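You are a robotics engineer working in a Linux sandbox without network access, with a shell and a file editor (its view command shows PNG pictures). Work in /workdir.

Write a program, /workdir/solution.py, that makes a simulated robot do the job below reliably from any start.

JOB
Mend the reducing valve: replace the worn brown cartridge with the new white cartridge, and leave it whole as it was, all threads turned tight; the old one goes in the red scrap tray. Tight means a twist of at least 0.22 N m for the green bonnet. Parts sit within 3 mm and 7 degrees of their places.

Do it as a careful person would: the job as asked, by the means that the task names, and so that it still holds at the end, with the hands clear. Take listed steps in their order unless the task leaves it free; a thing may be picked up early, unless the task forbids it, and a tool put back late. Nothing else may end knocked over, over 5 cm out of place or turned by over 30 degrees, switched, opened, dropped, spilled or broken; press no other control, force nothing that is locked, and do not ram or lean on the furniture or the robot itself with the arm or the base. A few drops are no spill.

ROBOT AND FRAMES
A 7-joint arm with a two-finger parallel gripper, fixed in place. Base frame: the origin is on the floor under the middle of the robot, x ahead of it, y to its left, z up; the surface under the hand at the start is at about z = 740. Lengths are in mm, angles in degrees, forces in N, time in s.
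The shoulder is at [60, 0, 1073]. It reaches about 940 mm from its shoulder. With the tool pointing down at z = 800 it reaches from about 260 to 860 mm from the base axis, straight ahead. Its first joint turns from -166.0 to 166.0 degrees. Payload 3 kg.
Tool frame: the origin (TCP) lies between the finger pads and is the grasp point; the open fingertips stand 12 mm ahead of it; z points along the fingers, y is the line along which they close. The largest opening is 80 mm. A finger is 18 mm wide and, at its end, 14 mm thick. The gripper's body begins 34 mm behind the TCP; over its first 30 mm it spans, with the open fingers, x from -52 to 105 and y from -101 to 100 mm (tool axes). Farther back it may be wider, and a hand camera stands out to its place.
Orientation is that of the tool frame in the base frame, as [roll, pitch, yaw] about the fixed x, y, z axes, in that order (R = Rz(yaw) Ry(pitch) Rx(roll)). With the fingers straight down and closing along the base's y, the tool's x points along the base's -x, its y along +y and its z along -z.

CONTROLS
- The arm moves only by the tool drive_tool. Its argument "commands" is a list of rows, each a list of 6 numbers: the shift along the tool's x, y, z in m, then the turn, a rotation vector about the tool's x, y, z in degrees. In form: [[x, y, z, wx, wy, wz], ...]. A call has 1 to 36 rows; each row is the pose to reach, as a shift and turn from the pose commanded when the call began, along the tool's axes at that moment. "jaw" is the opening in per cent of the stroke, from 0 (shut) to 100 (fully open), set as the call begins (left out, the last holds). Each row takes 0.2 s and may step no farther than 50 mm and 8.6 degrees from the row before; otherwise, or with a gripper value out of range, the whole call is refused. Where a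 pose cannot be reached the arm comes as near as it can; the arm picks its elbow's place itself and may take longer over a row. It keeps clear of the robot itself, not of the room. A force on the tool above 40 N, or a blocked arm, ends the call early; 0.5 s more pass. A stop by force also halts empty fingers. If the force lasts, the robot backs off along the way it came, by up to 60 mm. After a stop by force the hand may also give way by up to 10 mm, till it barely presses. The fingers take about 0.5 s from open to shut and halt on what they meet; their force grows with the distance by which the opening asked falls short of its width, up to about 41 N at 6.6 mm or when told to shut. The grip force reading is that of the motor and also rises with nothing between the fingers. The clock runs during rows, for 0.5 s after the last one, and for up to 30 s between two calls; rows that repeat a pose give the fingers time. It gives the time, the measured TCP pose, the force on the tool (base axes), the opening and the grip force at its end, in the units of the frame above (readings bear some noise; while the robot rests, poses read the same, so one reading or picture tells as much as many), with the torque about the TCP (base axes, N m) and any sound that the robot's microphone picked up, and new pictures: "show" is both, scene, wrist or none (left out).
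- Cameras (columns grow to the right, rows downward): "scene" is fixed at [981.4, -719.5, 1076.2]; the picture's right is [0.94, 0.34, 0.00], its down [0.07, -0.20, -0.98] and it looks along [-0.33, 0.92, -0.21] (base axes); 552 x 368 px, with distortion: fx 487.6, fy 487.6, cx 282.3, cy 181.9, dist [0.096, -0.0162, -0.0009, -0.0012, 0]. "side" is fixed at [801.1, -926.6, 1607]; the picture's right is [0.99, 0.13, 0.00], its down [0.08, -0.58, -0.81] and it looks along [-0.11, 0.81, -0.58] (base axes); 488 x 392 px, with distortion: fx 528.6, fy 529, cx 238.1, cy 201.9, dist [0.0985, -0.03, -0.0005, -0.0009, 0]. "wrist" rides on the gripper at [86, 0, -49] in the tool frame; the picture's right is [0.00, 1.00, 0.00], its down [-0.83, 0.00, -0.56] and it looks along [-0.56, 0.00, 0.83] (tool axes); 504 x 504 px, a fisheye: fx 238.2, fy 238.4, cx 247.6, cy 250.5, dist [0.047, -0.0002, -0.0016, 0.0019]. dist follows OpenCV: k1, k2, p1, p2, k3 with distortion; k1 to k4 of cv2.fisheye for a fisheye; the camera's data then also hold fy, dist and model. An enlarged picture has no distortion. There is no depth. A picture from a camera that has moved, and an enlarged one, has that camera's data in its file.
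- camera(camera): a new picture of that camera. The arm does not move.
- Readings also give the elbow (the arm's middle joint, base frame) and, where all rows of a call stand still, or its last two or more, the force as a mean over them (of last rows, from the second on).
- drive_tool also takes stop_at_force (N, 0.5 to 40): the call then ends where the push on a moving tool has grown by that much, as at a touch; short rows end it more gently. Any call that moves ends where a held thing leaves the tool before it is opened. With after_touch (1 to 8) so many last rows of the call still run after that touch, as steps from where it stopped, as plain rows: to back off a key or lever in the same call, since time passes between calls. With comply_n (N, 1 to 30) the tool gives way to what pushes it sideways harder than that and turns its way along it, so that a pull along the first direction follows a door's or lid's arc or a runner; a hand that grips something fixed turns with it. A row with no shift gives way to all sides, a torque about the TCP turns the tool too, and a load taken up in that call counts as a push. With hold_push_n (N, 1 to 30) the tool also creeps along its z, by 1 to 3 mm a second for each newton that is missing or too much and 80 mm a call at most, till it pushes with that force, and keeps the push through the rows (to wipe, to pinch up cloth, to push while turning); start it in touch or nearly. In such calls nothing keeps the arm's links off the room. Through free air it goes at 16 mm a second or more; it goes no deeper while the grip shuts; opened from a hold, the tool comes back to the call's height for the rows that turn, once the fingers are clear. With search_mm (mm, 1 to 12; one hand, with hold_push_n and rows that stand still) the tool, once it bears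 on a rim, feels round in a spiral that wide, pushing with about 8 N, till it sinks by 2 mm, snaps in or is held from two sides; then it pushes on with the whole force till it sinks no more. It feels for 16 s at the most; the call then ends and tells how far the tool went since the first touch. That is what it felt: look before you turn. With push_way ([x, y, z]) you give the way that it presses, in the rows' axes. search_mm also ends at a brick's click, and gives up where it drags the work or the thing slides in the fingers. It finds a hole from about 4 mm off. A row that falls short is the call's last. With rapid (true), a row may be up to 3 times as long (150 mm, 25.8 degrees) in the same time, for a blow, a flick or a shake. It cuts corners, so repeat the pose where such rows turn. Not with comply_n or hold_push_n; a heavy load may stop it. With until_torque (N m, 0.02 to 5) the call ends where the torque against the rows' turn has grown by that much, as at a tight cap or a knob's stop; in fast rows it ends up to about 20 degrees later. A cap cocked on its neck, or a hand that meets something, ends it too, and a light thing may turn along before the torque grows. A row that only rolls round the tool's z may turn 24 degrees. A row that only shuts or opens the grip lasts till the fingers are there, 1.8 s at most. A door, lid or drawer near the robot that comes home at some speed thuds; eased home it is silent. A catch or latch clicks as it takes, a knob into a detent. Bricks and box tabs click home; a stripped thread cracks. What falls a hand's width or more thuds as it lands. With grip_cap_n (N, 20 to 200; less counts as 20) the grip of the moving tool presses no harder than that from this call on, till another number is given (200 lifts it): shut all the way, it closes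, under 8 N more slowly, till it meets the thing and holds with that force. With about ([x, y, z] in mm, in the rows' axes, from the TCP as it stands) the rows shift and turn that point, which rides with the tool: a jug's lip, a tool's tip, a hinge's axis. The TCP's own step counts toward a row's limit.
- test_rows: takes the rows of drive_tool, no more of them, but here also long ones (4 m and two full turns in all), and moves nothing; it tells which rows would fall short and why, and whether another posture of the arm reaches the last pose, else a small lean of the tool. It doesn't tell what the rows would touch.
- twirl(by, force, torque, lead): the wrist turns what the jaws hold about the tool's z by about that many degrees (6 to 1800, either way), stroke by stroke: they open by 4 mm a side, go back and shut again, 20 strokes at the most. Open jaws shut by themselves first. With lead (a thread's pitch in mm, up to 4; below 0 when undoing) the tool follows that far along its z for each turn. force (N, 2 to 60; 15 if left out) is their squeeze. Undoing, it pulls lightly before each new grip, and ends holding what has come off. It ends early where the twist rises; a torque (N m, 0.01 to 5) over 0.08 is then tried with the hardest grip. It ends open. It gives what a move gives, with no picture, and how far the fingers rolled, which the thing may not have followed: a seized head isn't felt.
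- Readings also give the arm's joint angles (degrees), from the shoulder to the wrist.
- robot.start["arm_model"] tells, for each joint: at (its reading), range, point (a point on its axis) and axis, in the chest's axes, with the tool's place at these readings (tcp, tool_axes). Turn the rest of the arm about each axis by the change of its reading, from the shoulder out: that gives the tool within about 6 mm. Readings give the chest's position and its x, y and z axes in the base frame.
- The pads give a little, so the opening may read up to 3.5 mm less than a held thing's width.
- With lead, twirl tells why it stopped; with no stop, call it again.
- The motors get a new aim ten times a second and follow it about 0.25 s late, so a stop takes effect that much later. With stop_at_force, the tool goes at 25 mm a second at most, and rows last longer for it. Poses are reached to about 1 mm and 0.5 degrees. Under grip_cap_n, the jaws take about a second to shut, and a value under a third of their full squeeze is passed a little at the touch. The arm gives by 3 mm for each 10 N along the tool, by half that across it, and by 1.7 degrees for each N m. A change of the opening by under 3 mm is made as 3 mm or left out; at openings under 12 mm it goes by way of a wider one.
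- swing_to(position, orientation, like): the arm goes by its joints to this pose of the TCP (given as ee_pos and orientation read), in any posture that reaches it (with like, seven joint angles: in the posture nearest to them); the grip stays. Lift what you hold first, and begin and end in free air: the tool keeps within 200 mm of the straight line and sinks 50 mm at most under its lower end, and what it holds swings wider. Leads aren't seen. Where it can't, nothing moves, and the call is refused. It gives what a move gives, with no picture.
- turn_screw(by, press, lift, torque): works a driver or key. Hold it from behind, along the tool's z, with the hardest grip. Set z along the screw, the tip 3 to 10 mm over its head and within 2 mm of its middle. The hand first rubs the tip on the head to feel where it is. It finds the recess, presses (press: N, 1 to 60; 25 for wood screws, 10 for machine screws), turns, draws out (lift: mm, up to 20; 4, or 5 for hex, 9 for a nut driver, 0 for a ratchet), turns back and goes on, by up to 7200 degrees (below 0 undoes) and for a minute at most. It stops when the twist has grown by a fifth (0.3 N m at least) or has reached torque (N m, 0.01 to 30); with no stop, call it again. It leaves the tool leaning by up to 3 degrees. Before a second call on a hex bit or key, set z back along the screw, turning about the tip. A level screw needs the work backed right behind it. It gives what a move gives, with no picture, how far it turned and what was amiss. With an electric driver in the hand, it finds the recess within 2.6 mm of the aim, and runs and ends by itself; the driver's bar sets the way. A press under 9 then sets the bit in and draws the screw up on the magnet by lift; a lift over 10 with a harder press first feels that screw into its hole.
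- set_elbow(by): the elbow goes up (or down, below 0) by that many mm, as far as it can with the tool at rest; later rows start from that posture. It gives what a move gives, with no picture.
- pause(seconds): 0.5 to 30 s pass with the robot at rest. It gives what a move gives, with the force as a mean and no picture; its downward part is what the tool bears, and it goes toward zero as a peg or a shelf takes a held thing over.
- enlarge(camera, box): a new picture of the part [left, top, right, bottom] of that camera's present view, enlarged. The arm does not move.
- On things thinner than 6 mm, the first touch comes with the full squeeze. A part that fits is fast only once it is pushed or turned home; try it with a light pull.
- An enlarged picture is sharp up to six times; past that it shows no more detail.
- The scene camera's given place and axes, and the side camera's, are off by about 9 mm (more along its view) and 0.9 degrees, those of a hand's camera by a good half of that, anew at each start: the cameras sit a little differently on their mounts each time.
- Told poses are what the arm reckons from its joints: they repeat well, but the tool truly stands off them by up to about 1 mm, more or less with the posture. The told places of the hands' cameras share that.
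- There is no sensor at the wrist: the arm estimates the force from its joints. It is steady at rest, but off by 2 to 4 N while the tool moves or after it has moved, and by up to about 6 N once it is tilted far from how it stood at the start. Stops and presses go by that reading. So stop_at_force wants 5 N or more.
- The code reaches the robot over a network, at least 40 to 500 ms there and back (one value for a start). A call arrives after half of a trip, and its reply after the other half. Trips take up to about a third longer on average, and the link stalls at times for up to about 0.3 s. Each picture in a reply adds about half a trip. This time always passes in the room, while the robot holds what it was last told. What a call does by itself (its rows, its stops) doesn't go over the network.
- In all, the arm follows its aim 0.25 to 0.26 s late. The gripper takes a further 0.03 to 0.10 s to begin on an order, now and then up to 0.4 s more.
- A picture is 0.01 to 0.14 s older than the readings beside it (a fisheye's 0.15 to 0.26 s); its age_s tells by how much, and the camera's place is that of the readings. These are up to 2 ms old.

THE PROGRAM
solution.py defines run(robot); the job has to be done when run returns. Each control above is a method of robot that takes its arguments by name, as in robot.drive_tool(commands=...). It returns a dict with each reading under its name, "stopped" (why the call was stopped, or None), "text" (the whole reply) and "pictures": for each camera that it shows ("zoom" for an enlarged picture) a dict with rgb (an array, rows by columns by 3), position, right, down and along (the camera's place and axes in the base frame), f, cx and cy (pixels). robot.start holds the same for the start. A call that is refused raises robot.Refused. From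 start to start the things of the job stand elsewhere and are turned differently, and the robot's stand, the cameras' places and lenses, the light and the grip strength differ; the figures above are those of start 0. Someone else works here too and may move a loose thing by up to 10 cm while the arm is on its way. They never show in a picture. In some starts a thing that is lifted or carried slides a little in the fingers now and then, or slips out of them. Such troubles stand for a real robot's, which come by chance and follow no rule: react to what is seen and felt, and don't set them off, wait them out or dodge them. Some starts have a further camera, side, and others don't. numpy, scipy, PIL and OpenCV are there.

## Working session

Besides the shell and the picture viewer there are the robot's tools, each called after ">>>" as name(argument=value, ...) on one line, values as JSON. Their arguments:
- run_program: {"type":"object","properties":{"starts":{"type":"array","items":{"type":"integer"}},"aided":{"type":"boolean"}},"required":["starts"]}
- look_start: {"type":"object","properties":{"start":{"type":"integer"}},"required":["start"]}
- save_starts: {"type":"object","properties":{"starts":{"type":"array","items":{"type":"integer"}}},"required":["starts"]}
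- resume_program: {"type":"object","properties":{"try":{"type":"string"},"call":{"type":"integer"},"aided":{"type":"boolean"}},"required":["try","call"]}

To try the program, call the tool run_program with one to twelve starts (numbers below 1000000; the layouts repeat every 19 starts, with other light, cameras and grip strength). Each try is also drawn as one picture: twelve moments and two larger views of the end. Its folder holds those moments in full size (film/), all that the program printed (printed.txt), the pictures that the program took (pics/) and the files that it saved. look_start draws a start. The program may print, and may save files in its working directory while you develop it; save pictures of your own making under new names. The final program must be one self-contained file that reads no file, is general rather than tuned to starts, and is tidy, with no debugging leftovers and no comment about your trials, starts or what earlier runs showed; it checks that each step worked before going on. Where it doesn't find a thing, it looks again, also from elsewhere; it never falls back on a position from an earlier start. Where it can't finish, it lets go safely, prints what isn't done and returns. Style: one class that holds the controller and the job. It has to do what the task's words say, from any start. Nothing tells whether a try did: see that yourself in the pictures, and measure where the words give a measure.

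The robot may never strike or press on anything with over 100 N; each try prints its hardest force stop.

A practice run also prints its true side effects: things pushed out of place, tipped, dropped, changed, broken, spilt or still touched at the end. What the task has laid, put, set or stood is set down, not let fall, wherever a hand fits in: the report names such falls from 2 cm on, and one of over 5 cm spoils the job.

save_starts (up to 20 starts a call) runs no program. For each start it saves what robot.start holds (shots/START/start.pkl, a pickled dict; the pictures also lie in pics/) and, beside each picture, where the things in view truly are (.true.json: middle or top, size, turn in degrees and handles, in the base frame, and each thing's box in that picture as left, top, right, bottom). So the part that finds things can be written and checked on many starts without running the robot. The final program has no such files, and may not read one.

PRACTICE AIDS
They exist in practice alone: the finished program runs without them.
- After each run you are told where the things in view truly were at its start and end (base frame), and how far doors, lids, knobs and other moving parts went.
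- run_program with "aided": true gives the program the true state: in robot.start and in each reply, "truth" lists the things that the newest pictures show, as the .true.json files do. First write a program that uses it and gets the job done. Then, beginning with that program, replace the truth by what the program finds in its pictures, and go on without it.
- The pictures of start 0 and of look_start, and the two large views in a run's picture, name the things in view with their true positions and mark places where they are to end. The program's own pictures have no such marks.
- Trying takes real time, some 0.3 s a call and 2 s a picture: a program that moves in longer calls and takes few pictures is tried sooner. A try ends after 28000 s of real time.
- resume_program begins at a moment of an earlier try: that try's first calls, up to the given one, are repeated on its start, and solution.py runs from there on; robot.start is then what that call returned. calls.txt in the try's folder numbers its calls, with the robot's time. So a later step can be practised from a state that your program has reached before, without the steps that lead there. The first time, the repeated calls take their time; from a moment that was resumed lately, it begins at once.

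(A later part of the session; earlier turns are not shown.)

```bash
cd /workdir; python3 dev/dd.py 031_ | head -150; wc -l src.py
```

```text
start59 91 bonnet foot 0 d 142 lean -50 | 98°.50 G3.3/-35 0°.52
start59 142 spring foot 0 d 94 lean -60 | 44°.09 0°.00(T46) 58°.21(T46) 5°.07(T46) 44°.71 G-7.3/15 2°.74
start59 300 spring foot 0 d 152 lean -50 | 87°.47 G7.0/28 2°.77(T180)
start60 90 bonnet foot 0 d 198 lean -60 | 98°.57 G-2.7/-20 98°.53 G5.2/28 0°.62
start60 159 spring foot 0 d 96 lean 42 | 87°.62 G-2.4/0 89°.57 G0.9/15 86°.55 G3.1/0 88°.57 G1.0/15 89°.56 G2.3/0 90°.57 G0.8/15 89°.55 G1.5/-20 !arm was stopped on its way
start61 90 bonnet foot 0 d 198 lean -60 | 98°.55 G3.6/-50
start61 136 spring foot 0 d 149 lean -60 | 42°.15(T90) 85°.61 G-21.8/15 !fingers missed the spring 84°.59 G-27.4/15 !fingers missed the spring 84°.58 G-32.5/-35 !spring found no level ground 87°.58 G5.3/0 88°.55 G7.1/28 !fingers missed the spring
start62 92 bonnet foot 0 d 198 lean 42 | 150°.07(T98) 110°.14(T98) 85°.14(T98) 3°.17(T98) 78°.10(T98) 72°.12(T98) 6°.17(T98) 125°.15(T98) 79°.11(T98) 92°.10 78°.08(T98) 4°.12(T98) 88°.16(T98) 146°.13(T98) !bonnet was not found
start63 98 bonnet foot 0 d 183 lean 42 | 154°.06(T98) 84°.15(T98) 108°.14(T98) 1°.15(T98) 66°.13(T98) 83°.15(T98) 0°.14(T98) 77°.11(T98) 95°.13 81°.12(T98) 179°.08(T98) 0°.14(T98) 92°.13 95°.13 !bonnet was not found
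start64 92 bonnet foot 0 d 187 lean -60 | 98°.59 G-0.6/-35 0°.57
start64 133 cup slipped | 0°.74
start64 147 spring foot 0 d 183 lean -60 | 87°.65 G4.5/15 1°.70(T180)
start64 277 spring slipped | 0°.70(T180)
start64 290 spring foot 0 d 141 lean -60 | 2°.75(T180)
start65 90 bonnet foot 0 d 174 lean 42 | 98°.57 G6.4/28 0°.61
start65 142 spring foot 0 d 146 lean 42 | 87°.58 G-11.7/15 88°.59 G1.9/-20 89°.56 G4.2/-20 87°.57 G1.6/0 90°.57 G6.5/28
start65 333 spring foot 0 d 170 lean 42 | 88°.58 G7.5/28 0°.77
start66 90 bonnet foot 0 d 190 lean -50 | 98°.50 G-3.4/-35 0°.58
start66 140 spring foot 0 d 167 lean -60 | 81°.61 G-29.4/0 88°.53 G4.0/0 89°.56 G4.6/-20 90°.54 G4.8/28
start66 305 spring foot 0 d 175 lean 42 | 87°.59 G-0.2/15 89°.54 G5.1/15 1°.66 1°.75
1228 src.py
```

```bash
cd /workdir; sed -n 1,420p src.py
```

```text
"""Replace the cartridge of a reducing valve, guided by the hand camera and by touch.

Lengths are in mm and angles in degrees. All parts are round: a profile is the half section
of one, as (radius, height over its foot).
"""
from types import SimpleNamespace as Record

import cv2
import numpy as np
from scipy.spatial.transform import Rotation

BODY = [(0, 54), (15.4, 54), (15.4, 76.4), (17, 78), (22.4, 78), (24.1, 76.3), (24.1, 66), (27.8, 66),
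        (27.8, 53), (0, 53)]
CARTRIDGE = [(0, 0), (13.5, 0), (15, 1.7), (15, 24), (22.5, 24), (22.5, 26.5), (14.5, 27), (14.5, 30.8),
             (13.3, 32), (7, 32), (7, 50.6), (5.5, 52), (0, 52)]
# seat: height of the foot over the board when fitted; entry: height over the seat from which it is
# guided; waist: height over its foot at which it is best gripped; fit: how it holds.
PARTS = {
    'worn': dict(label='worn cartridge', colour='brown', seat=54, entry=18, waist=48, fit='push',
                 profile=CARTRIDGE),
    'new': dict(label='new cartridge', colour='light', seat=54, entry=18, waist=48, fit='push',
                profile=CARTRIDGE),
    'slip': dict(label='slip ring', colour='blue', seat=81, entry=7, waist=5, fit='loose',
                 profile=[(15, 1), (16, 0), (22.4, 0), (22.4, 10), (16, 10), (15, 9)]),
    'spring': dict(label='spring', colour='light', seat=86, entry=5, waist=29, fit='loose',
                   profile=[(8.5, 0), *((12.2, height) for height in np.linspace(0, 35.1, 10)), (8.5, 35.1)]),
    'cup': dict(label='spring cup', colour='brass', seat=116, entry=2.5, waist=5, fit='loose',
                profile=[(0, 6), (12.7, 6), (12.7, 0), (16.4, 0), (16.4, 9.6), (14.9, 11.2), (7, 11.2), (7, 19.2),
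                         (6, 20.2), (0, 20.2)]),
    'bonnet': dict(label='bonnet', colour='green', seat=66, entry=19, waist=68, fit='thread',
                   profile=[(0, 26), (24.5, 26), (24.5, 0), (29.1, 0), (29.1, 26.5), (27, 28.4), (22, 28.4), (22, 77),
                            (21.3, 78), (12, 78), (12, 85.5), (10.4, 87), (6, 87), (6, 96.7), (4.7, 98), (0, 98)]),
    'scale': dict(label='scale ring', colour='yellow', seat=144, entry=11, waist=4, fit='loose',
                  profile=[(12.5, 1.1), (13.6, 0), (23.5, 0), (23.5, 9), (13.6, 9), (12.5, 7.9)]),
    'knob': dict(label='setting knob', colour='red', seat=154, entry=6, waist=12, fit='snap',
                 profile=[(0, 10), (6, 10), (6, 0), (17, 0), (17, 18), (15, 20), (0, 20)]),
}
ABOVE_CARTRIDGE = ['slip', 'spring', 'cup', 'bonnet', 'scale', 'knob']
EITHER_WAY_UP = ('slip', 'spring', 'scale')
WOBBLY = ('spring', 'cup')  # these have play on the valve
PITCH, THREAD = 2.0, 8.0    # the bonnet's thread: advance per turn, and length
TWIST = 0.36                # N m, safely over the 0.22 that counts as tight
# The valve's plate, pipes, clamps and gauge as posts (along, across, radius, top).
FITTINGS = ([(u, v, 14, 10) for u in range(-110, 111, 20) for v in range(-50, 51, 20)]
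            + [(u, 0, 19, 60) for u in range(-60, 61, 15)] + [(u, 0, 11, 52) for u in (-112, -80, 80, 112)]
            + [(u, v, 12, 60) for u in (-95, 95) for v in (-14, 0, 14)] + [(u, -50, 13, 60) for u in (-9, 0, 9)])
# colour: (hue, hue tolerance, least saturation)
HUES = {'red': (2, 14, .55), 'brown': (20, 12, .3), 'brass': (38, 14, .45), 'yellow': (48, 14, .55),
        'green': (140, 22, .33), 'teal': (180, 18, .17), 'blue': (220, 18, .45)}
# Points on the hand's hull in tool axes: its body, the box on its back, the camera, and the wrist.
HAND = ([(x, y, z) for x, z in ((-22, -34), (0, -34), (22, -34), (-31, -62), (31, -62)) for y in range(-102, 103, 17)]
        + [(-52, y, -58) for y in range(-60, 61, 20)]
        + [(x, y, z) for x, z in ((50, -62), (68, -46), (86, -34), (105, -52)) for y in (-14, 14)]
        + [(r * np.cos(a), r * np.sin(a), z) for r, z in ((95, -112), (80, -180), (80, -260))
           for a in np.radians(range(0, 360, 20))])
LOOKOUTS = ((530, (45, 20, -5)), (680, (0, 22, 44)), (450, (65, 35, 5, -25)))   # distance and azimuths
LEANS = (0, 15, -20, 28, -35, -50)
BOARD_TOP = 749.0           # nominal; corrected by touch
SHOULDER = np.array([60.0, 0.0, 1073.0])
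REACH = 780.0               # from the shoulder's axis, with the fingers straight down
FINGERTIP = 12.0
PLAY = 18.0                 # by which the fingers open beyond a part
SURE = 0.46                 # share of a part's edges that has to show for it to count as found
CELL = 2.5                  # of the maps of the board
UP = np.array([0.0, 0.0, 1.0])


class ValveRepair:
    """Controller and job. After a RuntimeError the next step starts from the state it left; a LookupError ends all."""

    def __init__(self, robot):
        self.robot, self.snapped = robot, False
        self.note(robot.start)
        self.pos, self.rot = self.tcp.copy(), self.tcp_rot.copy()
        self.yaw, self.lean = self.heading(-self.rot[:, 0]), 0.0
        self.opening = robot.start['finger_gap']
        self.lens = robot.start['pictures']['wrist']
        self.eye = (self.lens['position'] - self.pos) @ self.rot
        self.sight = self.rot.T @ self.picture_axes(self.lens)
        self.mount = np.zeros(6)
        self.floor = BOARD_TOP
        self.parts = {name: self.new_part(name) for name in PARTS}
        self.stack = [self.parts[name] for name in ['worn'] + ABOVE_CARTRIDGE]
        self.held = self.hold = None
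        self.shaken, self.spring_offset = False, np.zeros(2)
        self.valve = self.tray = self.grey = self.table = self.room = self.first_views = None
        self.fittings, self.leaflet = np.zeros((0, 4)), np.zeros((0, 4))
        self.grid = np.stack(np.meshgrid(np.arange(100, 1100, CELL), np.arange(-500, 900, CELL), indexing='ij'), -1)

    @staticmethod
    def new_part(name):
        """A part's data and state: its pose if known, else a hint of its place; the grasps that failed on it."""
        part = Record(name=name, **PARTS[name], foot=None, axis=UP, hint=None, missed=[])
        part.profile = np.array(part.profile, float)
        part.profiles, part.coiled = [part.profile], name == 'spring'
        part.radius, part.height = part.profile.max(0)
        part.size = max(2 * part.radius, part.height)
        sides = list(zip(part.profile, np.roll(part.profile, -1, 0)))
        radii = [max(radius for (radius, a), (_, b) in sides if min(a, b) <= height < max(a, b))
                 for height in range(int(part.height))]
        part.width = 2 * radii[part.waist] - 1
        part.skin = np.array([[(radius * np.cos(a), radius * np.sin(a), height + 0.5)
                               for a in np.radians(range(0, 360, 6))] for height, radius in enumerate(radii)])
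        return part

    # ---- geometry

    @staticmethod
    def axes(heading, slope=0.0):
        return Rotation.from_euler('ZY', [heading, slope], degrees=True).as_matrix()

    @classmethod
    def tool_axes(cls, yaw, lean=0.0):
        """Fingers down, closing across the heading yaw, and leaning toward that heading."""
        return cls.axes(yaw, -lean) * [-1, 1, -1]

    @staticmethod
    def heading(vector):
        return float(np.degrees(np.arctan2(vector[1], vector[0])))

    @staticmethod
    def slope(axis):
        return float(np.degrees(np.arctan2(np.hypot(*axis[:2]), axis[2])))

    @staticmethod
    def nearest_turn(angle, reference):
        return reference + (angle - reference + 180) % 360 - 180

    @staticmethod
    def apart(place, other):
        return np.linalg.norm(place[..., :2] - other[..., :2], axis=-1)

    def frame(self, axis):
        return self.axes(self.heading(axis), self.slope(axis))

    def azimuth(self, place):
        return self.heading(place[:2] - SHOULDER[:2])

    def point(self, place, height=0.0):
        return np.array([place[0], place[1], self.floor + height])

    @staticmethod
    def underside(part, axis):
        """Height of the part's lowest point over its foot."""
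        return (part.profile @ [-np.hypot(*axis[:2]), axis[2]]).min()

    def stack_top(self):
        return max([BODY[3][1]] + [part.seat + part.height for part in self.stack])

    def skin(self, part, foot, axis, spacing=1):
        """Points on the outside of the part in that pose."""
        return foot + part.skin[::spacing, ::spacing].reshape(-1, 3) @ self.frame(axis).T

    def held_pose(self, pos, rot):
        """Foot and axis of the held part with the tool in that pose."""
        return pos + rot @ self.hold.foot, rot @ self.hold.axis

    def carry_pose(self, ground, yaw, lean=None):
        """Place of the TCP, yaw and lean at which the held part rests on that point; upright if no lean is given."""
        lean = self.hold.lean if lean is None else lean
        foot, axis = self.held_pose(np.zeros(3), self.tool_axes(yaw, lean))
        middle = foot + axis * self.held.height / 2
        return ground - [*middle[:2], foot[2] + self.underside(self.held, axis)], yaw, lean

    # ---- room for the hand

    def obstacles(self, skip=None):
        """All known things as upright posts (x, y, radius, top)."""
        posts = [self.leaflet]
        if self.valve is not None:
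            rings = np.vstack([BODY] + [part.profile + [0, part.seat] for part in self.stack])
            posts += [np.c_[np.tile(self.valve, (len(rings), 1)), rings], self.fittings + [*self.valve, 0, 0]]
        if self.tray is not None and (skip is None or self.apart(skip.foot, self.tray) > 65):
            posts.append([[*self.tray, 85, 30]])
        for part in self.parts.values():
            if part.foot is not None and part is not skip:
                for radius, height in part.profile[part.profile[:, 0] > 0]:
                    x, y, z = part.foot + height * part.axis
                    posts.append([[x, y, radius, z - self.floor + radius * np.hypot(*part.axis[:2])]])
            elif part.hint is not None and part is not skip:
                posts.append([[*part.hint[:2], part.size / 2, part.hint[2] - self.floor + part.size / 2]])
        return np.vstack(posts) + [0, 0, 0, self.floor]

    def clearance(self, pos, yaw, lean, opening, posts, loaded=False):
        """Least gap between the posts and the hand, with its load, in that pose or above it."""
        fingers = [(x, side * (opening / 2 + out), z) for x in (-9, 9) for side in (-1, 1)
                   for out, z in ((0, 12), (14, 12), (24, -12))]
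        rot = self.tool_axes(yaw, lean)
        points = pos + np.array(HAND + fingers) @ rot.T
        over_board = 4 * (points[:len(HAND), 2].min() - self.floor)
        if loaded:
            points = np.vstack([points, self.skin(self.held, *self.held_pose(pos, rot), 5)])
        posts = posts[self.apart(posts, pos) < posts[:, 2] + 150 + 4 * abs(lean)]
        beside = self.apart(points[:, None], posts) - posts[:, 2]
        return np.maximum(beside, points[:, 2:] - posts[:, 3]).min(initial=over_board)

    def reachable(self, pos, yaw, lean):
        """Whether the wrist stays within the arm's length, there and a little above, and off its joints' ends."""
        way, turn = self.tool_axes(yaw, lean)[:, 2], yaw - self.azimuth(pos)
        wrists = pos - 210 * way - SHOULDER + [[0, 0, 0], [0, 0, 70]]
        length = np.hypot(np.linalg.norm(np.cross(wrists, way), axis=1) - 88, wrists @ way).max()
        return length < 700 and -95 <= turn <= (185 if lean > -40 else 160)

    def approaches(self, part):
        """(cost, waist, yaw, lean) of the ways to come at a part; cheap ones leave it easy to stand up."""
        azimuth, slope = self.azimuth(part.foot), self.slope(part.axis)
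        in_line = self.heading(part.axis) + np.arange(-360, 271, 90) if slope > 2 else []
        waists = {part.waist, *range(5, int(part.height), 7 if slope > 30 else 100)}
        for yaw in [*(azimuth + np.arange(-90, 181, 15)), *in_line]:
            along, across, up = part.axis @ self.axes(yaw)
            forward = self.heading([up, along])
            for lean in {*LEANS, round(np.clip(-forward, min(LEANS), max(LEANS)))}:
                tilt = self.nearest_turn(lean + forward, 0)
                cost = (10 * abs(across) + 3 * (abs(tilt) > 4) + max(0, -50 - tilt, tilt - 28) / 10
                        if abs(across) < 0.1 else 20 + 20 * abs(across) * np.hypot(along, up))
                cost += abs(lean) / 60 + abs(yaw - azimuth - 45) / 100
                cost += sum(6 for missed in part.missed if np.hypot(*(missed - [yaw, lean])) < 25)
                yield from ((cost + min(4, abs(waist - part.waist) / 3), waist, yaw, lean) for waist in waists)

    def pinch(self, skin, pos, yaw, lean):
        """How fingers that come down to that pose meet the skin: (TCP centred on it, width, least opening, depth)."""
        rot = self.tool_axes(yaw, lean)
        x, y, z = ((skin - pos) @ rot).T
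        met = (np.abs(x) < 9.5) & (z < FINGERTIP + 0.5)
        if not met.any() or z[met].min() > FINGERTIP - 4.5 or z[np.abs(x) < 24].min() < -32:
            return None
        low, high = y[met].min(), y[met].max()
        passed = np.any([(np.abs(x - way[0]) < 10.5) & (z - way[2] < FINGERTIP + 1.5)
                         for way in np.outer(np.arange(0, 60, 10), rot[2])], axis=0)
        depths = [FINGERTIP - z[met & (np.abs(x) < 7) & (np.abs(y - side) < 0.5)].min(initial=FINGERTIP)
                  for side in (low, high)]
        middle = (low + high) / 2
        return pos + middle * rot[:, 1], high - low - 1, 2 * np.abs(y[passed] - middle).max() + 7, np.mean(depths)

    def best_grasp(self, part, posts):
        """The grasp with the most room and the best hold; its offset is that of the TCP from the part's foot."""
        skin, best = self.skin(part, part.foot, part.axis), Record(rating=-np.inf)
        rest = part.foot[2] + self.underside(part, part.axis)
        posts = posts[posts[:, 3] > rest + 3]
        for cost, waist, yaw, lean in sorted(self.approaches(part)):
            pos, rot = part.foot + waist * part.axis, self.tool_axes(yaw, lean)
            pos[2] = max(pos[2], rest + 1.5 - FINGERTIP * rot[2, 2] + 9 * abs(rot[2, 0]))
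            for lift in range(0, 40, 3) if 12 - cost > best.rating and self.reachable(pos, yaw, lean) else ():
                pinch = self.pinch(skin, pos + lift * UP, yaw, lean)
                if pinch and pinch[2] < 80 and 12 - cost - lift / 3 > best.rating:
                    place, width, opening, depth = pinch
                    room = min(self.clearance(place, yaw, lean, opening, posts), 12)
                    square = abs(part.axis @ rot[:, 1]) < 0.1
                    proper = square and abs(width - part.width) < 2.5
                    rating = room - cost - lift / 3 - 3 * max(0, 7 - depth) - 2 * (not proper) - (room < 2) * 30
                    if rating > best.rating:
                        best = Record(rating=rating, room=room, offset=place - part.foot, yaw=yaw, lean=lean,
                                      width=width, square=square, proper=proper and waist == part.waist and lift < 4,
                                      opening=min(80, opening + 2 * np.clip(room - 5, 0, 6)))
        return best

    # ---- motion

    def note(self, reply):
        self.reading = reply
        self.snapped |= 'heard: snap' in reply.get('text', '')
        self.tcp = np.array(reply['ee_pos'], float)
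        self.tcp_rot = Rotation.from_euler('xyz', reply['orientation'], degrees=True).as_matrix()

    def adopt(self, share):
        """Take that share of the measured pose for the commanded one, so that later rows make up for the error."""
        self.pos = self.pos + share * (self.tcp - self.pos)
        error = Rotation.from_matrix(self.rot.T @ self.tcp_rot).as_rotvec()
        self.rot = self.rot @ Rotation.from_rotvec(share * error).as_matrix()

    def drive(self, poses, **options):
        """Run through poses (place, yaw, lean); tell whether the last one was reached without a stop."""
        for first in range(0, len(poses), 36):
            chunk = poses[first:first + 36]
            rows = [[*((pos - self.pos) @ self.rot / 1000),
                     *Rotation.from_matrix(self.rot.T @ self.tool_axes(yaw, lean)).as_rotvec(degrees=True)]
                    for pos, yaw, lean in chunk]
            self.note(self.robot.drive_tool(commands=[[float(x) for x in row] for row in rows], **options))
            stop = self.reading['stopped'] or ('out of reach' if 'out of reach' in self.reading['text'] else '')
            along = [np.linalg.norm(pos - self.tcp) + 50 * np.linalg.norm(self.tool_axes(yaw, lean) - self.tcp_rot)
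                     for pos, yaw, lean in chunk]
            pos, self.yaw, self.lean = chunk[int(np.argmin(along)) if stop else -1]
            self.pos, self.rot = np.array(pos, float), self.tool_axes(self.yaw, self.lean)
            if stop and ("row's line" not in stop or 'until_torque' in options):
                self.yaw = self.nearest_turn(self.heading(self.tcp_rot[:, 1]) - 90, self.yaw)
                self.lean = self.heading((self.tcp_rot[:, 2] @ self.axes(self.yaw))[::-2] * [-1, 1])
                self.rot = self.tool_axes(self.yaw, self.lean)
            if "row's line" in stop:
                self.pos[2] = self.tcp[2]
            elif stop:
                self.adopt(1)
            if self.held and not max(1, self.opening - 4.5) < self.reading['finger_gap'] < self.opening + 4.5:
                label = self.held.label
                self.let_go()
                raise RuntimeError(f'the {label} slipped')
            if stop:
                return False
        return True

    @staticmethod
    def leg(start, end, step):
        """Poses (x, y, z, yaw, lean) along a straight line, starting and ending gently."""
        way = end - start
        length, turn = np.linalg.norm(way[:3]), np.hypot(*way[3:])
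        rolling = length < 1e-6 and start[4] == end[4] == 0
        count = int(np.ceil(max(length / step, turn / (21 if rolling else 7.5))))
        speeds = np.r_[0.35, 0.7, np.ones(count - 2), 0.7, 0.35] if count > 2 else np.ones(count)
        return list(start + np.outer(np.cumsum(speeds) / max(speeds.sum(), 1), way))

    def follow(self, corners, step=36.0, **options):
        """Go through poses (x, y, z, yaw, lean) in free air and come to rest."""
        poses = [np.array([*self.pos, self.yaw, self.lean])]
        for corner in corners:
            poses += self.leg(poses[-1], np.array(corner, float), step)
        if not self.drive([(p[:3], p[3], p[4]) for p in poses + poses[-1:]], **options):
            raise RuntimeError('the arm was stopped on its way')

    def go(self, pos, yaw=None, lean=None, **options):
        self.follow([[*pos, self.yaw if yaw is None else yaw, self.lean if lean is None else lean]], **options)

    def free_height(self, poses, height):
        """The least height, from that one up, at which the hand is well clear in these poses (x, y, yaw, lean)."""
        posts = self.obstacles()
        for x, y, *turn in poses:
            if self.held:
                height = max(height, self.carry_pose(self.point((x, y), 20), *turn)[0][2])
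            while self.clearance(np.array([x, y, height]), *turn, self.opening, posts, self.held is not None) < 15:
                height += 5
        return height

    def within_reach(self, place):
        return place - self.axes(self.azimuth(place))[:, 0] * max(0, self.apart(place, SHOULDER) - REACH + 20)

    def travel(self, pos, yaw, lean=0.0, opening=None):
        """Go up, across at a height that clears everything, and down; empty jaws may change on the way."""
        self.opening = self.opening if opening is None or self.held else opening
        corners = np.array([[*self.pos[:2], self.yaw, self.lean]] + 3 * [[*pos[:2], yaw, lean]])
        slow_turn = 8 + self.apart(pos, self.pos) / 4
        if abs(yaw - self.yaw) > (8 if lean or self.lean else slow_turn):  # the rest of it is a quick, upright roll
            corners[1:3, :2], corners[1:3, 3] = self.within_reach(pos)[:2], 0
            corners[1, 2] = np.clip(yaw, self.yaw - slow_turn, self.yaw + slow_turn)
        way = [pose for start, end in zip(corners, corners[1:])
               for pose in np.linspace(start, end, int(np.abs(end - start).max() / 12) + 2)]
        height = self.free_height(way, max(min(self.pos[2], self.floor + 250), min(self.pos[2], pos[2])))
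        corners = np.insert(corners, 2, [max(height, self.pos[2])] + 3 * [height], axis=1)
        self.follow([*corners, [*pos, yaw, lean]], **({} if self.held else {'jaw': self.opening / 0.8}))

    def hover(self, pos, yaw, lean=0.0, opening=None):
        """Travel to a point, or as near over it as there is room."""
        self.opening = self.opening if opening is None or self.held else opening
        self.travel(np.array([*pos[:2], self.free_height([(*pos[:2], yaw, lean)], pos[2])]), yaw, lean)

    def lower(self, height, force=7.0, slow=12.0, step=1.5):
        """Go straight to that height, slowly over the last stretch; tell whether something stopped the hand."""
        near = min(self.pos[2], height + slow)
        heights = [*np.linspace(self.pos[2], near, int(np.ceil((self.pos[2] - near) / 20)) + 1)[1:],
                   *np.linspace(near, height, int(np.ceil(abs(near - height) / step)) + 1)[1:], height]
        return not self.drive([(np.array([*self.pos[:2], z]), self.yaw, self.lean) for z in heights],
                              stop_at_force=force)

    def rise(self, by, step=20.0):
        self.go(self.pos + max(by, 0) * UP, step=step)

    def line_up(self, pos, yaw, lean):
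        """Go to a pose nearby and take out the arm's own error."""
        self.go(pos, yaw, lean, step=12)
        if np.linalg.norm(pos - self.tcp) + 40 * np.linalg.norm(self.rot - self.tcp_rot) > 0.8:
            self.adopt(0.7)
            self.go(pos, yaw, lean)

    def jaws(self, opening):
        self.held, self.opening = None, opening
        self.drive([(self.pos, self.yaw, self.lean)], jaw=opening / 0.8)

    def grip(self, part, width):
        """Shut the fingers; tell whether they hold a thing of that width, or anything if it is not known."""
        self.jaws(0)
        self.opening = self.reading['finger_gap']
        self.held = part if (abs(self.opening - width) < 3 if width else self.opening > 1.3) else None
        return self.held is not None

    def release(self):
        self.jaws(min(self.opening + PLAY, 80))

    def let_go(self):
        """Set down right here whatever is still in the fingers, and count the part as lost."""
        part, self.held = self.held, None
        part.foot, part.hint = None, self.point(self.pos, part.height / 2)
        if self.apart(self.pos, self.valve) < 30:
            part.hint = self.point(self.valve, part.seat + part.height / 2)
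        if self.reading['finger_gap'] > 3:
            self.lower(self.floor + FINGERTIP, slow=400, step=2.5)
        self.release()
        self.rise(part.hint[2] + part.size / 2 + 30 - self.pos[2], step=8)

    # ---- pictures

    @staticmethod
    def picture_axes(picture):
        return Rotation.from_matrix(np.array([picture['right'], picture['down'], picture['along']]).T).as_matrix()

    def view(self, picture, scale=0.63):
        """A picture with its camera's data; scale is the pixels per mm on what it looks at."""
        axes = self.picture_axes(picture)
        eye, rot = np.array(picture['position'], float), axes @ self.sight.T
        return Record(rgb=np.ascontiguousarray(picture['rgb']), eye=eye, axes=axes, pos=eye - rot @ self.eye,
                      rot=rot, gap=self.reading['finger_gap'], centre=np.array([picture['cx'], picture['cy']]),
                      focal=np.array([picture['f'], picture.get('fy', picture['f'])]), dist=picture.get('dist'),
                      scale=scale)

    def camera(self, view, mount=None):
        """The camera's true place and axes, given the error of its mount."""
        mount = self.mount if mount is None else mount
        return view.eye + view.axes @ mount[:3], view.axes @ Rotation.from_rotvec(mount[3:], degrees=True).as_matrix()

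    def project(self, view, points, mount=None):
        eye, axes = self.camera(view, mount)
        rays = (points - eye) @ axes
        if view.dist is None:
            return view.centre + view.focal * rays[..., :2] / rays[..., 2:]
```

```bash
cd /workdir; sed -n 420,830p src.py
```

```text
            return view.centre + view.focal * rays[..., :2] / rays[..., 2:]
        off_axis = np.linalg.norm(rays[..., :2], axis=-1, keepdims=True) + 1e-9
        angle = np.arctan2(off_axis, rays[..., 2:])
        angle = angle * np.polyval([*view.dist[::-1], 1], angle ** 2)
        return view.centre + view.focal * rays[..., :2] * angle / off_axis

    def in_sight(self, view, points):
        """Which points lie in the picture and are not hidden by the hand."""
        eye = self.eye + self.sight @ self.mount[:3]
        rays = (points - view.pos) @ view.rot - eye
        pixels, size = self.project(view, points), np.array(view.rgb.shape[1::-1])
        seen = (pixels > 3).all(-1) & (pixels < size - 4).all(-1) & (-rays[..., 0] < 4 * rays[..., 2])
        if view.dist is not None:
            seen &= np.linalg.norm(pixels - view.centre, axis=-1) < 0.5 * size[0]
        for x in (10, 0, -10):
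            share = (x - eye[0]) / np.minimum(rays[..., 0], -1e-6)
            y, z = np.abs(eye[1] + share * rays[..., 1]), eye[2] + share * rays[..., 2]
            seen &= (share > 1) | (z > FINGERTIP + 1) | (y < view.gap / 2 - 1) | (y > view.gap / 2 + 16 + (12 - z) / 2)
        return seen

    @staticmethod
    def sample(image, pixels):
        flat = pixels.reshape(-1, pixels.shape[-2], 2).astype(np.float32)
        values = cv2.remap(image, flat[..., 0], flat[..., 1], cv2.INTER_LINEAR, borderMode=cv2.BORDER_REPLICATE)
        return values.reshape(pixels.shape[:-1] + image.shape[2:])

    def snapshot(self):
        return self.view(self.robot.camera(camera='wrist')['pictures']['wrist'])

    def zoom(self, centre, size):
        """An enlarged picture of the region of that size round a point."""
        whole = self.view(self.lens)
        whole.eye, whole.axes = self.tcp + self.tcp_rot @ self.eye, self.tcp_rot @ self.sight
        limit, distance = np.array(whole.rgb.shape[1::-1]), np.linalg.norm(centre - whole.eye)
        half = int(np.clip(whole.focal[0] * size / 2 / distance, 42, 0.3 * limit.min()))
        x, y = np.clip(self.project(whole, centre), half, limit - half).astype(int).tolist()
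        picture = self.robot.enlarge(camera='wrist', box=[x - half, y - half, x + half, y + half])['pictures']['zoom']
        return self.prepare(self.view(picture, picture['f'] / distance))

    def prepare(self, view, colour=None):
        """A copy of the view with the run of its edges and of fine stripes; with a colour, only near that colour."""
        def blur(image, width):
            return cv2.GaussianBlur(image, (0, 0), width * view.scale)

        def doubled_angles(image):
            down, right = np.gradient(image * view.scale, axis=(0, 1))
            return np.dstack([(right ** 2 - down ** 2).sum(2), 2 * (right * down).sum(2)])

        def levelled(field, noise):
            return np.float32(field / (np.linalg.norm(field, axis=2, keepdims=True) + noise) * near)

        lab, near = cv2.GaussianBlur(np.float32(cv2.cvtColor(view.rgb, cv2.COLOR_RGB2LAB)), (0, 0), 1.0), 1.0
        if colour:
            off = cv2.distanceTransform(np.uint8(self.colour(view, colour) < 0.5), cv2.DIST_L2, 3) / view.scale
            near = np.clip((12 if colour == 'light' else 6) - off, 0, 3)[..., None] / 3
        return Record(**{**vars(view), 'lab': lab, 'edges': levelled(doubled_angles(blur(lab, 0.9)), 12),
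                         'stripes': levelled(blur(doubled_angles(lab[..., :1]), 0.7), 60)})

    def colour(self, view, name):
        """Mask of the pixels of that colour; light and dark are judged against the surroundings."""
        smooth = cv2.GaussianBlur(view.rgb, (0, 0), 0.7)
        hue, saturation, value = cv2.split(cv2.cvtColor((smooth / self.grey).astype(np.float32), cv2.COLOR_RGB2HSV))
        if name in HUES:
            middle, tolerance, least = HUES[name]
            mask = (np.abs(self.nearest_turn(hue, middle) - middle) < tolerance) & (saturation > least) & (value > .25)
        elif name in ('light', 'dark'):
            contrast = smooth.max(2) / (cv2.medianBlur(smooth.max(2), min(2 * int(40 * view.scale) + 1, 255)) + 1.0)
            mask = (contrast > 1.3) & (saturation < .25) if name == 'light' else contrast < .75
        else:
            mask = (saturation < .25) & (value > 1.45) if name == 'white' else (saturation < .14) & (value > .35)
        return mask.astype(np.float32)

    # ---- fitting round parts to pictures

    def outline(self, view, shape, foot, axes, spacing=1.5):
        """Points and tangents, in the part's own axes, of the edges that the camera sees."""
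        eye = (self.camera(view)[0] - foot) @ axes
        bearing, distance = np.arctan2(eye[1], eye[0]), np.hypot(*eye[:2])
        section = np.zeros((800, 160), np.uint8)
        points, tangents = [], []
        for profile in shape.profiles:
            cv2.fillPoly(section, [np.round(4 * (profile + [0, 10])).astype(np.int32)], 1)
            for (radius, low), (next_radius, high) in zip(profile, np.roll(profile, -1, 0)):
                if radius > 0:
                    a = np.linspace(0, 2 * np.pi, int(6 * radius / spacing) + 6, endpoint=False)
                    points.append(np.c_[radius * np.cos(a), radius * np.sin(a), low + 0 * a])
                    tangents.append(np.c_[-np.sin(a), np.cos(a), 0 * a])
                if 0 < radius == next_radius < distance and not shape.coiled:
                    z = np.arange(low + 1, high, spacing)
                    for a in bearing + np.arccos(radius / distance) * np.array([-1, 1]):
                        points.append([radius * np.cos(a), radius * np.sin(a), 0] + np.outer(z, UP))
                        tangents.append(np.tile(UP, (len(z), 1)))
        section[:, :2] = section[:, 2:3]
        section = cv2.erode(section, np.ones((3, 3), np.uint8))
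        points, tangents = np.vstack(points), np.vstack(tangents)
        toward = (eye - points) / np.linalg.norm(eye - points, axis=1, keepdims=True)
        ray = points[:, None] + toward[:, None] * np.r_[0.8:16:0.8, 16:110:2][:, None]
        rows = np.clip(np.round(4 * (ray[..., 2] + 10)), 0, 799).astype(int)
        columns = np.clip(np.round(4 * np.hypot(ray[..., 0], ray[..., 1])), 0, 159).astype(int)
        seen = ~section[rows, columns].any(1) & self.in_sight(view, foot + points @ axes.T)
        return points[seen], tangents[seen]

    def edge_pixels(self, view, points, tangents, mount=None):
        """Where edges lie in the picture, and their normals there."""
        pixels = self.project(view, points, mount)
        along = self.project(view, points + 0.1 * tangents, mount) - pixels
        return pixels, along[:, ::-1] * [1, -1] / (np.linalg.norm(along, axis=1, keepdims=True) + 1e-9)

    def scan(self, view, shape, foot, axes, shifts):
        """(score, shift) of the shift that lays the part's edges best on those of the picture."""
        points, tangents = self.outline(view, shape, foot, axes, spacing=4)
        if len(points) < 15:
            return 0.0, np.zeros(3)
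        points = foot + points @ axes.T
        _, normals = self.edge_pixels(view, points, tangents @ axes.T)
        doubled = np.c_[normals[:, 0] ** 2 - normals[:, 1] ** 2, 2 * normals[:, 0] * normals[:, 1]]
        field = view.stripes if shape.coiled else view.edges
        agreement = (self.sample(field, self.project(view, points + shifts[:, None])) * doubled).sum(2)
        scores = (np.maximum(agreement, 0) ** 3).mean(1)
        return float(scores.max()), shifts[scores.argmax()]

    def match(self, view, pixels, normals, spread):
        """For each edge point, the offset along its normal to the likeliest edge, and a weight."""
        offsets = np.arange(-int(3 * spread) - 3, int(3 * spread) + 3.1, 0.5)
        across = pixels[:, None] + normals[:, None] * offsets[:, None]
        line = sum(self.sample(view.lab, across + side * normals[:, None, ::-1] * [1, -1]) for side in (-1.5, 0, 1.5))
        slope, offsets = np.linalg.norm(line[:, 4:] - line[:, :-4], axis=2) / 6, offsets[3:-3]
        before, here, after = slope[:, :-2], slope[:, 1:-1], slope[:, 2:]
        weight = (here >= before) * (here > after) * here ** 2 / (here ** 2 + 9) * np.exp(-(offsets / spread) ** 2 / 2)
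        finer = np.clip(0.5 * (before - after) / np.minimum(before - 2 * here + after, -1e-6), -0.5, 0.5)
        best = np.arange(len(pixels)), weight.argmax(1)
        return (offsets + 0.5 * finer)[best], weight[best]

    def climb(self, views, shape, pose, start, sigma):
        """The fit for coils, whose lines run the right way all over the part but at no fixed places."""
        def score(values):
            return np.mean([self.scan(view, shape, *pose(values)[:2], np.zeros((1, 3)))[0] for view in views])

        values = np.array(start, float)
        for share in (0.4, 0.3, 0.2, 0.15, 0.1, 0.05):
            for step in share * np.diag(sigma):
                values = max((values, values + step, values - step), key=score)
        return values, float(score(values))

    def fit(self, views, shape, pose, start, sigma, prior=None, widths=(1.0, 0.7, 0.5, 0.35, 0.3)):
        """Refine the values that pose() turns into (foot, axes, mount); gives them and the share of edges met."""
        if shape.coiled:
            return self.climb(views, shape, pose, start, sigma)
        values, stiffness = np.array(start, float), 1 / np.array(sigma, float) ** 2
        prior = values.copy() if prior is None else prior
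        for width in widths:
            normal, pull, scores = np.diag(stiffness), (prior - values) * stiffness, np.zeros(len(views))
            foot, axes, mount = pose(values)
            varied = [pose(values + change) for change in 0.01 * np.eye(len(values))]
            for index, view in enumerate(views):
                points, tangents = self.outline(view, shape, foot, axes)
                if len(points) < 30:
                    continue
                pixels, normals = self.edge_pixels(view, foot + points @ axes.T, tangents @ axes.T, mount)
                offsets, weights = self.match(view, pixels, normals, width * view.scale)
                slopes = np.array([((self.project(view, f + points @ a.T, m) - pixels) * normals).sum(1)
                                   for f, a, m in varied]) / 0.01
                weighted = slopes * weights / (2 * width * view.scale) ** 2
                normal, pull = normal + weighted @ slopes.T, pull + weighted @ offsets
                scores[index] = weights.mean()
            values = values + np.linalg.solve(normal, pull)
        return values, float(scores.mean())

    @staticmethod
    def lattice(*spans):
        """All sums of the multiples -count..count of each (step, count)."""
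        shifts = np.zeros((1, 3))
        for step, count in spans:
            shifts = (shifts[:, None] + np.outer(np.arange(-count, count + 1), step)).reshape(-1, 3)
        return shifts

    def sight_in(self, views, shape, foot, axes, reach, step=1.5):
        """(score, foot) from a scan of each view; the lines of sight through the best matches are crossed."""
        level = self.lattice(((step, 0, 0), int(reach / step)), ((0, step, 0), int(reach / step)))
        middle = foot + axes[:, 2] * np.vstack(shape.profiles)[:, 1].mean()
        normal, pull, scores = np.diag([1e-9, 1e-9, 1e-5]), np.zeros(3), []
        for view in views:
            score, shift = self.scan(view, shape, foot, axes, level)
            ray = middle + shift - self.camera(view)[0]
            across = (np.eye(3) - np.outer(ray, ray) / (ray @ ray)) * score ** 3
            normal, pull, scores = normal + across, pull + across @ shift, scores + [score]
        return np.mean(scores), foot + np.linalg.solve(normal, pull)

    def locate(self, views, shape, foot, axis=UP, reach=14):
        """(foot, score) of a thing with that axis near that foot; its height is fitted too, given several views."""
        axes = self.frame(axis)
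        return self.fit(views, shape, lambda values: (values, axes, None),
                        self.sight_in(views, shape, foot, axes, reach)[1], [3, 3, 3 if len(views) > 1 else 0.01])

    def refine(self, views, part, foot, axis, reach):
        """(score, foot, axis) of the part's pose that fits the views best, near the one given."""
        axes, half = self.frame(axis), part.height / 2

        def pose(values):
            turned = axes @ Rotation.from_rotvec([*values[3:], 0], degrees=True).as_matrix()
            return values[:3] - half * turned[:, 2], turned, None

        middle = self.sight_in(views, part, foot, axes, reach)[1] + half * axis
        values, score = self.fit(views, part, pose, [*middle, 0, 0], [5, 5, 5, 10, 10],
                                 widths=(2, 1.5, 1, 1, 0.7, 0.5, 0.35, 0.3))
        foot, axes, _ = pose(values)
        if part.name in EITHER_WAY_UP and axes[2, 2] < 0:
            return score, foot + part.height * axes[:, 2], -axes[:, 2]
        return score, foot, axes[:, 2]

    def is_possible(self, part, foot, axis):
        """Whether the part, in that pose, is over the open table and sunk neither into that nor into the valve."""
        points = self.skin(part, foot, axis, 4)
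        section = np.c_[self.apart(points, self.valve), points[:, 2] - self.floor]
        solids = [BODY, [(0, 10), (27, 10), (27, 56), (0, 56)]] + [one.profile + [0, one.seat] for one in self.stack]
        return (section[:, 1].min() > -14 and self.read_chart(self.table, points[None, :, :2]).mean() > 0.3
                and all(cv2.pointPolygonTest(np.float32(solid), tuple(point), True) < 3
                        for solid in solids for point in section))

    def any_pose(self, views, part, middle):
        """(score, foot, axis) of the part near that point, however it lies."""
        views, half = [self.prepare(view, part.colour) for view in views], part.height / 2
        best = (0.0, middle, UP)

        def consider(centre, axis, reach):
            pose = self.refine(views, part, centre - half * axis, axis, reach)
            return pose if pose[0] > best[0] and self.is_possible(part, *pose[1:]) else best

        for axis in (UP,) if part.name in EITHER_WAY_UP else (UP, -UP):
            best = consider(middle, axis, 24)
        if best[0] < 0.55:
            rough = []
            for slope in range(15, 91 if part.name in EITHER_WAY_UP else 166, 15):
                for heading in np.linspace(0, 360, int(28 * np.sin(np.radians(slope))), endpoint=False):
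                    axes = self.axes(heading, slope)
                    score, foot = self.sight_in(views, part, middle - half * axes[:, 2], axes, 24, step=2.4)
                    rough.append((score, foot + half * axes[:, 2], axes[:, 2]))
            for _, centre, axis in sorted(rough, key=lambda pose: -pose[0])[:8]:
                best = consider(centre, axis, 9)
            for heading in range(0, 720, 90):
                _, foot, axis = best
                best = consider(foot + half * axis, self.frame(axis) @ self.axes(heading, 4)[:, 2], 5)
        return best

    def look_at_hold(self):
        """Measure how far the part has slid along its axis in the fingers."""
        part, (foot, axis) = self.held, self.held_pose(self.tcp, self.tcp_rot)
        view = self.zoom(foot + axis * part.height / 2, 1.25 * max(2 * part.radius, 0.8 * part.height) + 12)
        (foot, axis), axes = self.held_pose(view.pos, view.rot), self.frame(axis)
        _, shift = self.scan(view, part, foot, axes, self.lattice((0.5 * axis, 18)))
        (slide,), score = self.fit([view], part, lambda values: (foot + values[0] * axis, axes, None),
                                   [shift @ axis], [3], np.zeros(1))
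        if score > 0.25:
            self.hold.foot = self.hold.foot + slide * self.hold.axis

    # ---- the layout

    def overview(self, distance, azimuths):
        """Whole pictures from high over the board."""
        views = []
        self.rise((1120 if self.valve is None else self.floor + 220) - self.pos[2], step=36)
        for azimuth in azimuths:
            self.travel(self.axes(azimuth) @ [distance, 0, 1120] + SHOULDER * [1, 1, 0], azimuth, opening=0)
            views.append(self.snapshot())
        return views

    def look_round(self, centre, size, height):
        """Enlarged pictures of a point from three sides, with the TCP that far over it."""
        views, azimuth = [], self.azimuth(centre)
        for turn in (-70, 50, 170) if self.yaw < azimuth + 50 else (170, 50, -70):
            self.hover(self.within_reach(centre + height * UP), azimuth + turn, opening=80)
            views.append(self.zoom(centre, size))
        return views

    def chart(self, views, colour, height, blur=0.0):
        """Map over the grid of the share of views in which the point at that height has that colour."""
        points = np.dstack([self.grid, np.full(self.grid.shape[:2], self.floor + height)])
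        seen = [self.in_sight(view, points) for view in views]
        votes = sum(self.sample(self.colour(view, colour), self.project(view, points)) * mask
                    for view, mask in zip(views, seen))
        share = (votes / np.maximum(sum(seen), 1)).astype(np.float32)
        return cv2.GaussianBlur(share, (0, 0), blur / CELL) if blur else share

    def peak(self, chart):
        best = np.unravel_index(chart.argmax(), chart.shape)
        return self.grid[best].copy(), chart[best]

    def read_chart(self, chart, places):
        return self.sample(chart.astype(np.float32), ((places - self.grid[0, 0]) / CELL)[..., ::-1])

    def spot_valve(self, views):
        """Rough place of the whole valve: the red knob over the green bonnet."""
        self.grey = np.median(np.vstack([view.rgb[60:300, 100:400].reshape(-1, 3) for view in views]), axis=0)
        place, strength = self.peak(self.chart(views, 'red', 168, 8) * self.chart(views, 'green', 95, 12))
        return place if strength > 0.15 else None

    def valve_shape(self):
        """The valve's body and those parts on it that have no play to speak of."""
        fitted = [part.profile + [0, part.seat] for part in self.stack if part.name not in WOBBLY]
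        return Record(profiles=[np.array(BODY, float), *fitted], coiled=False)

    def solve_mount(self, views):
        """Find the valve's axis and the error of the camera's mount together, from views all round."""
        shape, foot, seen = self.valve_shape(), self.point(self.valve), []
        for view in views:
            depth = (foot + 150 * UP - view.eye) / np.linalg.norm(foot + 150 * UP - view.eye)
            across = np.cross(depth, view.axes[:, 0])
            box = self.lattice((1.6 * view.axes[:, 0], 13), (1.6 * across, 13), (5 * depth, 4))
            seen.append(self.scan(view, shape, foot, np.eye(3), box)[1])
        design = np.vstack([np.hstack([np.eye(3)[:, :2], -view.axes]) for view in views])
        start = [*np.linalg.lstsq(design, np.ravel(seen), rcond=None)[0], 0, 0, 0]
        values, score = self.fit(views, shape, lambda v: (foot + [v[0], v[1], 0], np.eye(3), v[2:]), start,
                                 [20, 20, 5, 5, 8, .6, .6, .6], np.zeros(8), (2, 1.5, 1, 1, .7, .5, .4, .3, .3))
        if score > 0.4:
            self.valve, self.mount = self.valve + values[:2], values[2:]
        return score > 0.4

    def calibrate(self):
        """Look at the valve from all sides, then touch its knob to learn the true heights."""
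        views = []
        for turn, height in ((-60, 215), (15, 255), (90, 215), (165, 240)):
            self.travel(self.point(self.valve, height), self.azimuth(self.valve) + turn, opening=80)
            views.append(self.zoom(self.point(self.valve, 138), 135))
        if not self.solve_mount(views):
            return False
        top = self.stack_top() + FINGERTIP
        self.travel(self.point(self.valve, top + 20), self.azimuth(self.valve) + 45, opening=0)
        touched = self.lower(self.floor + top - 10, slow=20)
        if touched:
            error = self.tcp[2] - self.floor - top
            self.floor += error
            self.mount[:3] -= error * self.sight[2]
        self.rise(25)
        return touched

    def map_valve(self, views):
        """Find the line of the valve's clamps and pipes, and the gauge's side; follow the valve if it was moved."""
        clamps, brass = self.chart(views, 'green', 50, 6), self.chart(views, 'brass', 45, 6)
        places = self.valve + self.lattice(((4, 0, 0), 30), ((0, 4, 0), 30))[:, None, :2]
        scores = np.array([self.read_chart(clamps, places + line * [[-95], [95]]).min(1)
                           * self.read_chart(brass, places + line * [[-60], [-45], [45], [60]]).mean(1)
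                           for line in (self.axes(heading)[:2, 0] for heading in range(0, 180, 2))])
        best = scores.max(0).argmax()
        if scores[:, len(places) // 2].max() > 0.4 * scores.max():
            best = len(places) // 2
        self.valve, turn = places[best, 0], self.axes(2 * scores[:, best].argmax())[:2, :2]
        dial = self.read_chart(self.chart(views, 'light', 38, 6), self.valve + turn[:, 1] * [[-60], [60]])
        self.fittings = np.array(FITTINGS, float)
        self.fittings[:, :2] = self.fittings[:, :2] @ turn.T * (1 if dial[0] > dial[1] else -1)

    def map_board(self, views):
        """Chart the bare board inside the table's teal rim, and the leaflet that leans back from its foot."""
        rim = cv2.morphologyEx(np.uint8(self.chart(views, 'teal', -9) > 0.6), cv2.MORPH_OPEN, np.ones((3, 3)))
        rim[self.apart(self.grid, self.valve) > 700] = 0
        if rim.sum() < 200:
            return False
        beyond = self.valve + self.axes(self.azimuth(self.valve))[:2, 0] * 450
        rim[self.apart(self.grid, np.minimum(beyond, self.grid[-1, -1])) < 5] = 1
        self.table = cv2.fillConvexPoly(np.zeros_like(rim), cv2.convexHull(cv2.findNonZero(rim)), 1) > 0
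        sheet = np.uint8(self.chart(views, 'white', 0) > 0.6) * self.table
        _, labels, stats, _ = cv2.connectedComponentsWithStats(cv2.morphologyEx(sheet, cv2.MORPH_OPEN, np.ones((3, 3))))
        if len(stats) > 1 and stats[1:, cv2.CC_STAT_AREA].max() * CELL ** 2 > 8000:
            sheet = self.grid[labels == 1 + stats[1:, cv2.CC_STAT_AREA].argmax()]
            backs = [self.axes(self.azimuth(sheet.mean(0)) + turn)[:2, 0] for turn in np.arange(-50, 51)]
            back = max(backs, key=lambda way: np.sum(sheet @ way < np.percentile(sheet @ way, 0.1) + 10))
            front, side = np.percentile(sheet @ back, 0.1), np.array([-back[1], back[0]])
            ends = (sheet @ side)[sheet @ back < front + 25]
            # The valve may hide the end that is nearer to it.
            ends = np.append(ends, ends.min() + 420 if self.valve @ side > ends.mean() else ends.max() - 420)
            self.leaflet = np.array([[*(back * (front + 8 + 0.42 * height) + side * along), 10, height + 20]
                                     for height in range(0, 261, 40)
                                     for along in np.arange(ends.min(), ends.max() + 15, 15)])
            self.table &= ((self.grid @ back < front - 5) | (self.grid @ side < ends.min() - 15)
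                           | (self.grid @ side > ends.max() + 15))
        bare = np.uint8((self.chart(views, 'grey', 0) > 0.3) & self.table)
        self.room = cv2.distanceTransform(cv2.medianBlur(bare, 5), cv2.DIST_L2, 5) * CELL
        return True

    def spot_tray(self, views):
        place, strength = self.peak(self.chart(views, 'red', 18, 30) * self.table)
        self.tray = place if strength > 0.5 else self.tray
        return strength > 0.5

    def look_at_tray(self):
        """Follow the tray if it has been moved."""
        for _ in range(3):
            before, yaw = self.tray, self.azimuth(self.tray) + 90
            self.hover(self.point(self.tray + self.axes(yaw)[:2, 0] * 50, 190), yaw)
            if not self.spot_tray([self.snapshot()]):
                self.survey()
            if self.apart(self.tray, before) < 20:
                return

    def explore(self):
        """Find the valve, the tray and the new cartridge, from further places if need be."""
        for lookout in LOOKOUTS:
            views = self.overview(*lookout)
            self.valve = self.spot_valve(views)
            if self.valve is not None and self.calibrate() and self.map_board(views) and self.spot_tray(views):
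                self.map_valve(views)
                self.find(self.parts['new'], views)
                self.first_views = views
                return
        raise LookupError('the valve and the tray were not found')

    def survey(self, lookout=LOOKOUTS[0]):
        """Look over the board again, for things may have been moved."""
        views, before = self.overview(*lookout), self.valve
        self.spot_tray(views)
        self.map_valve(views)
        if self.apart(self.valve, before) > 0:
```

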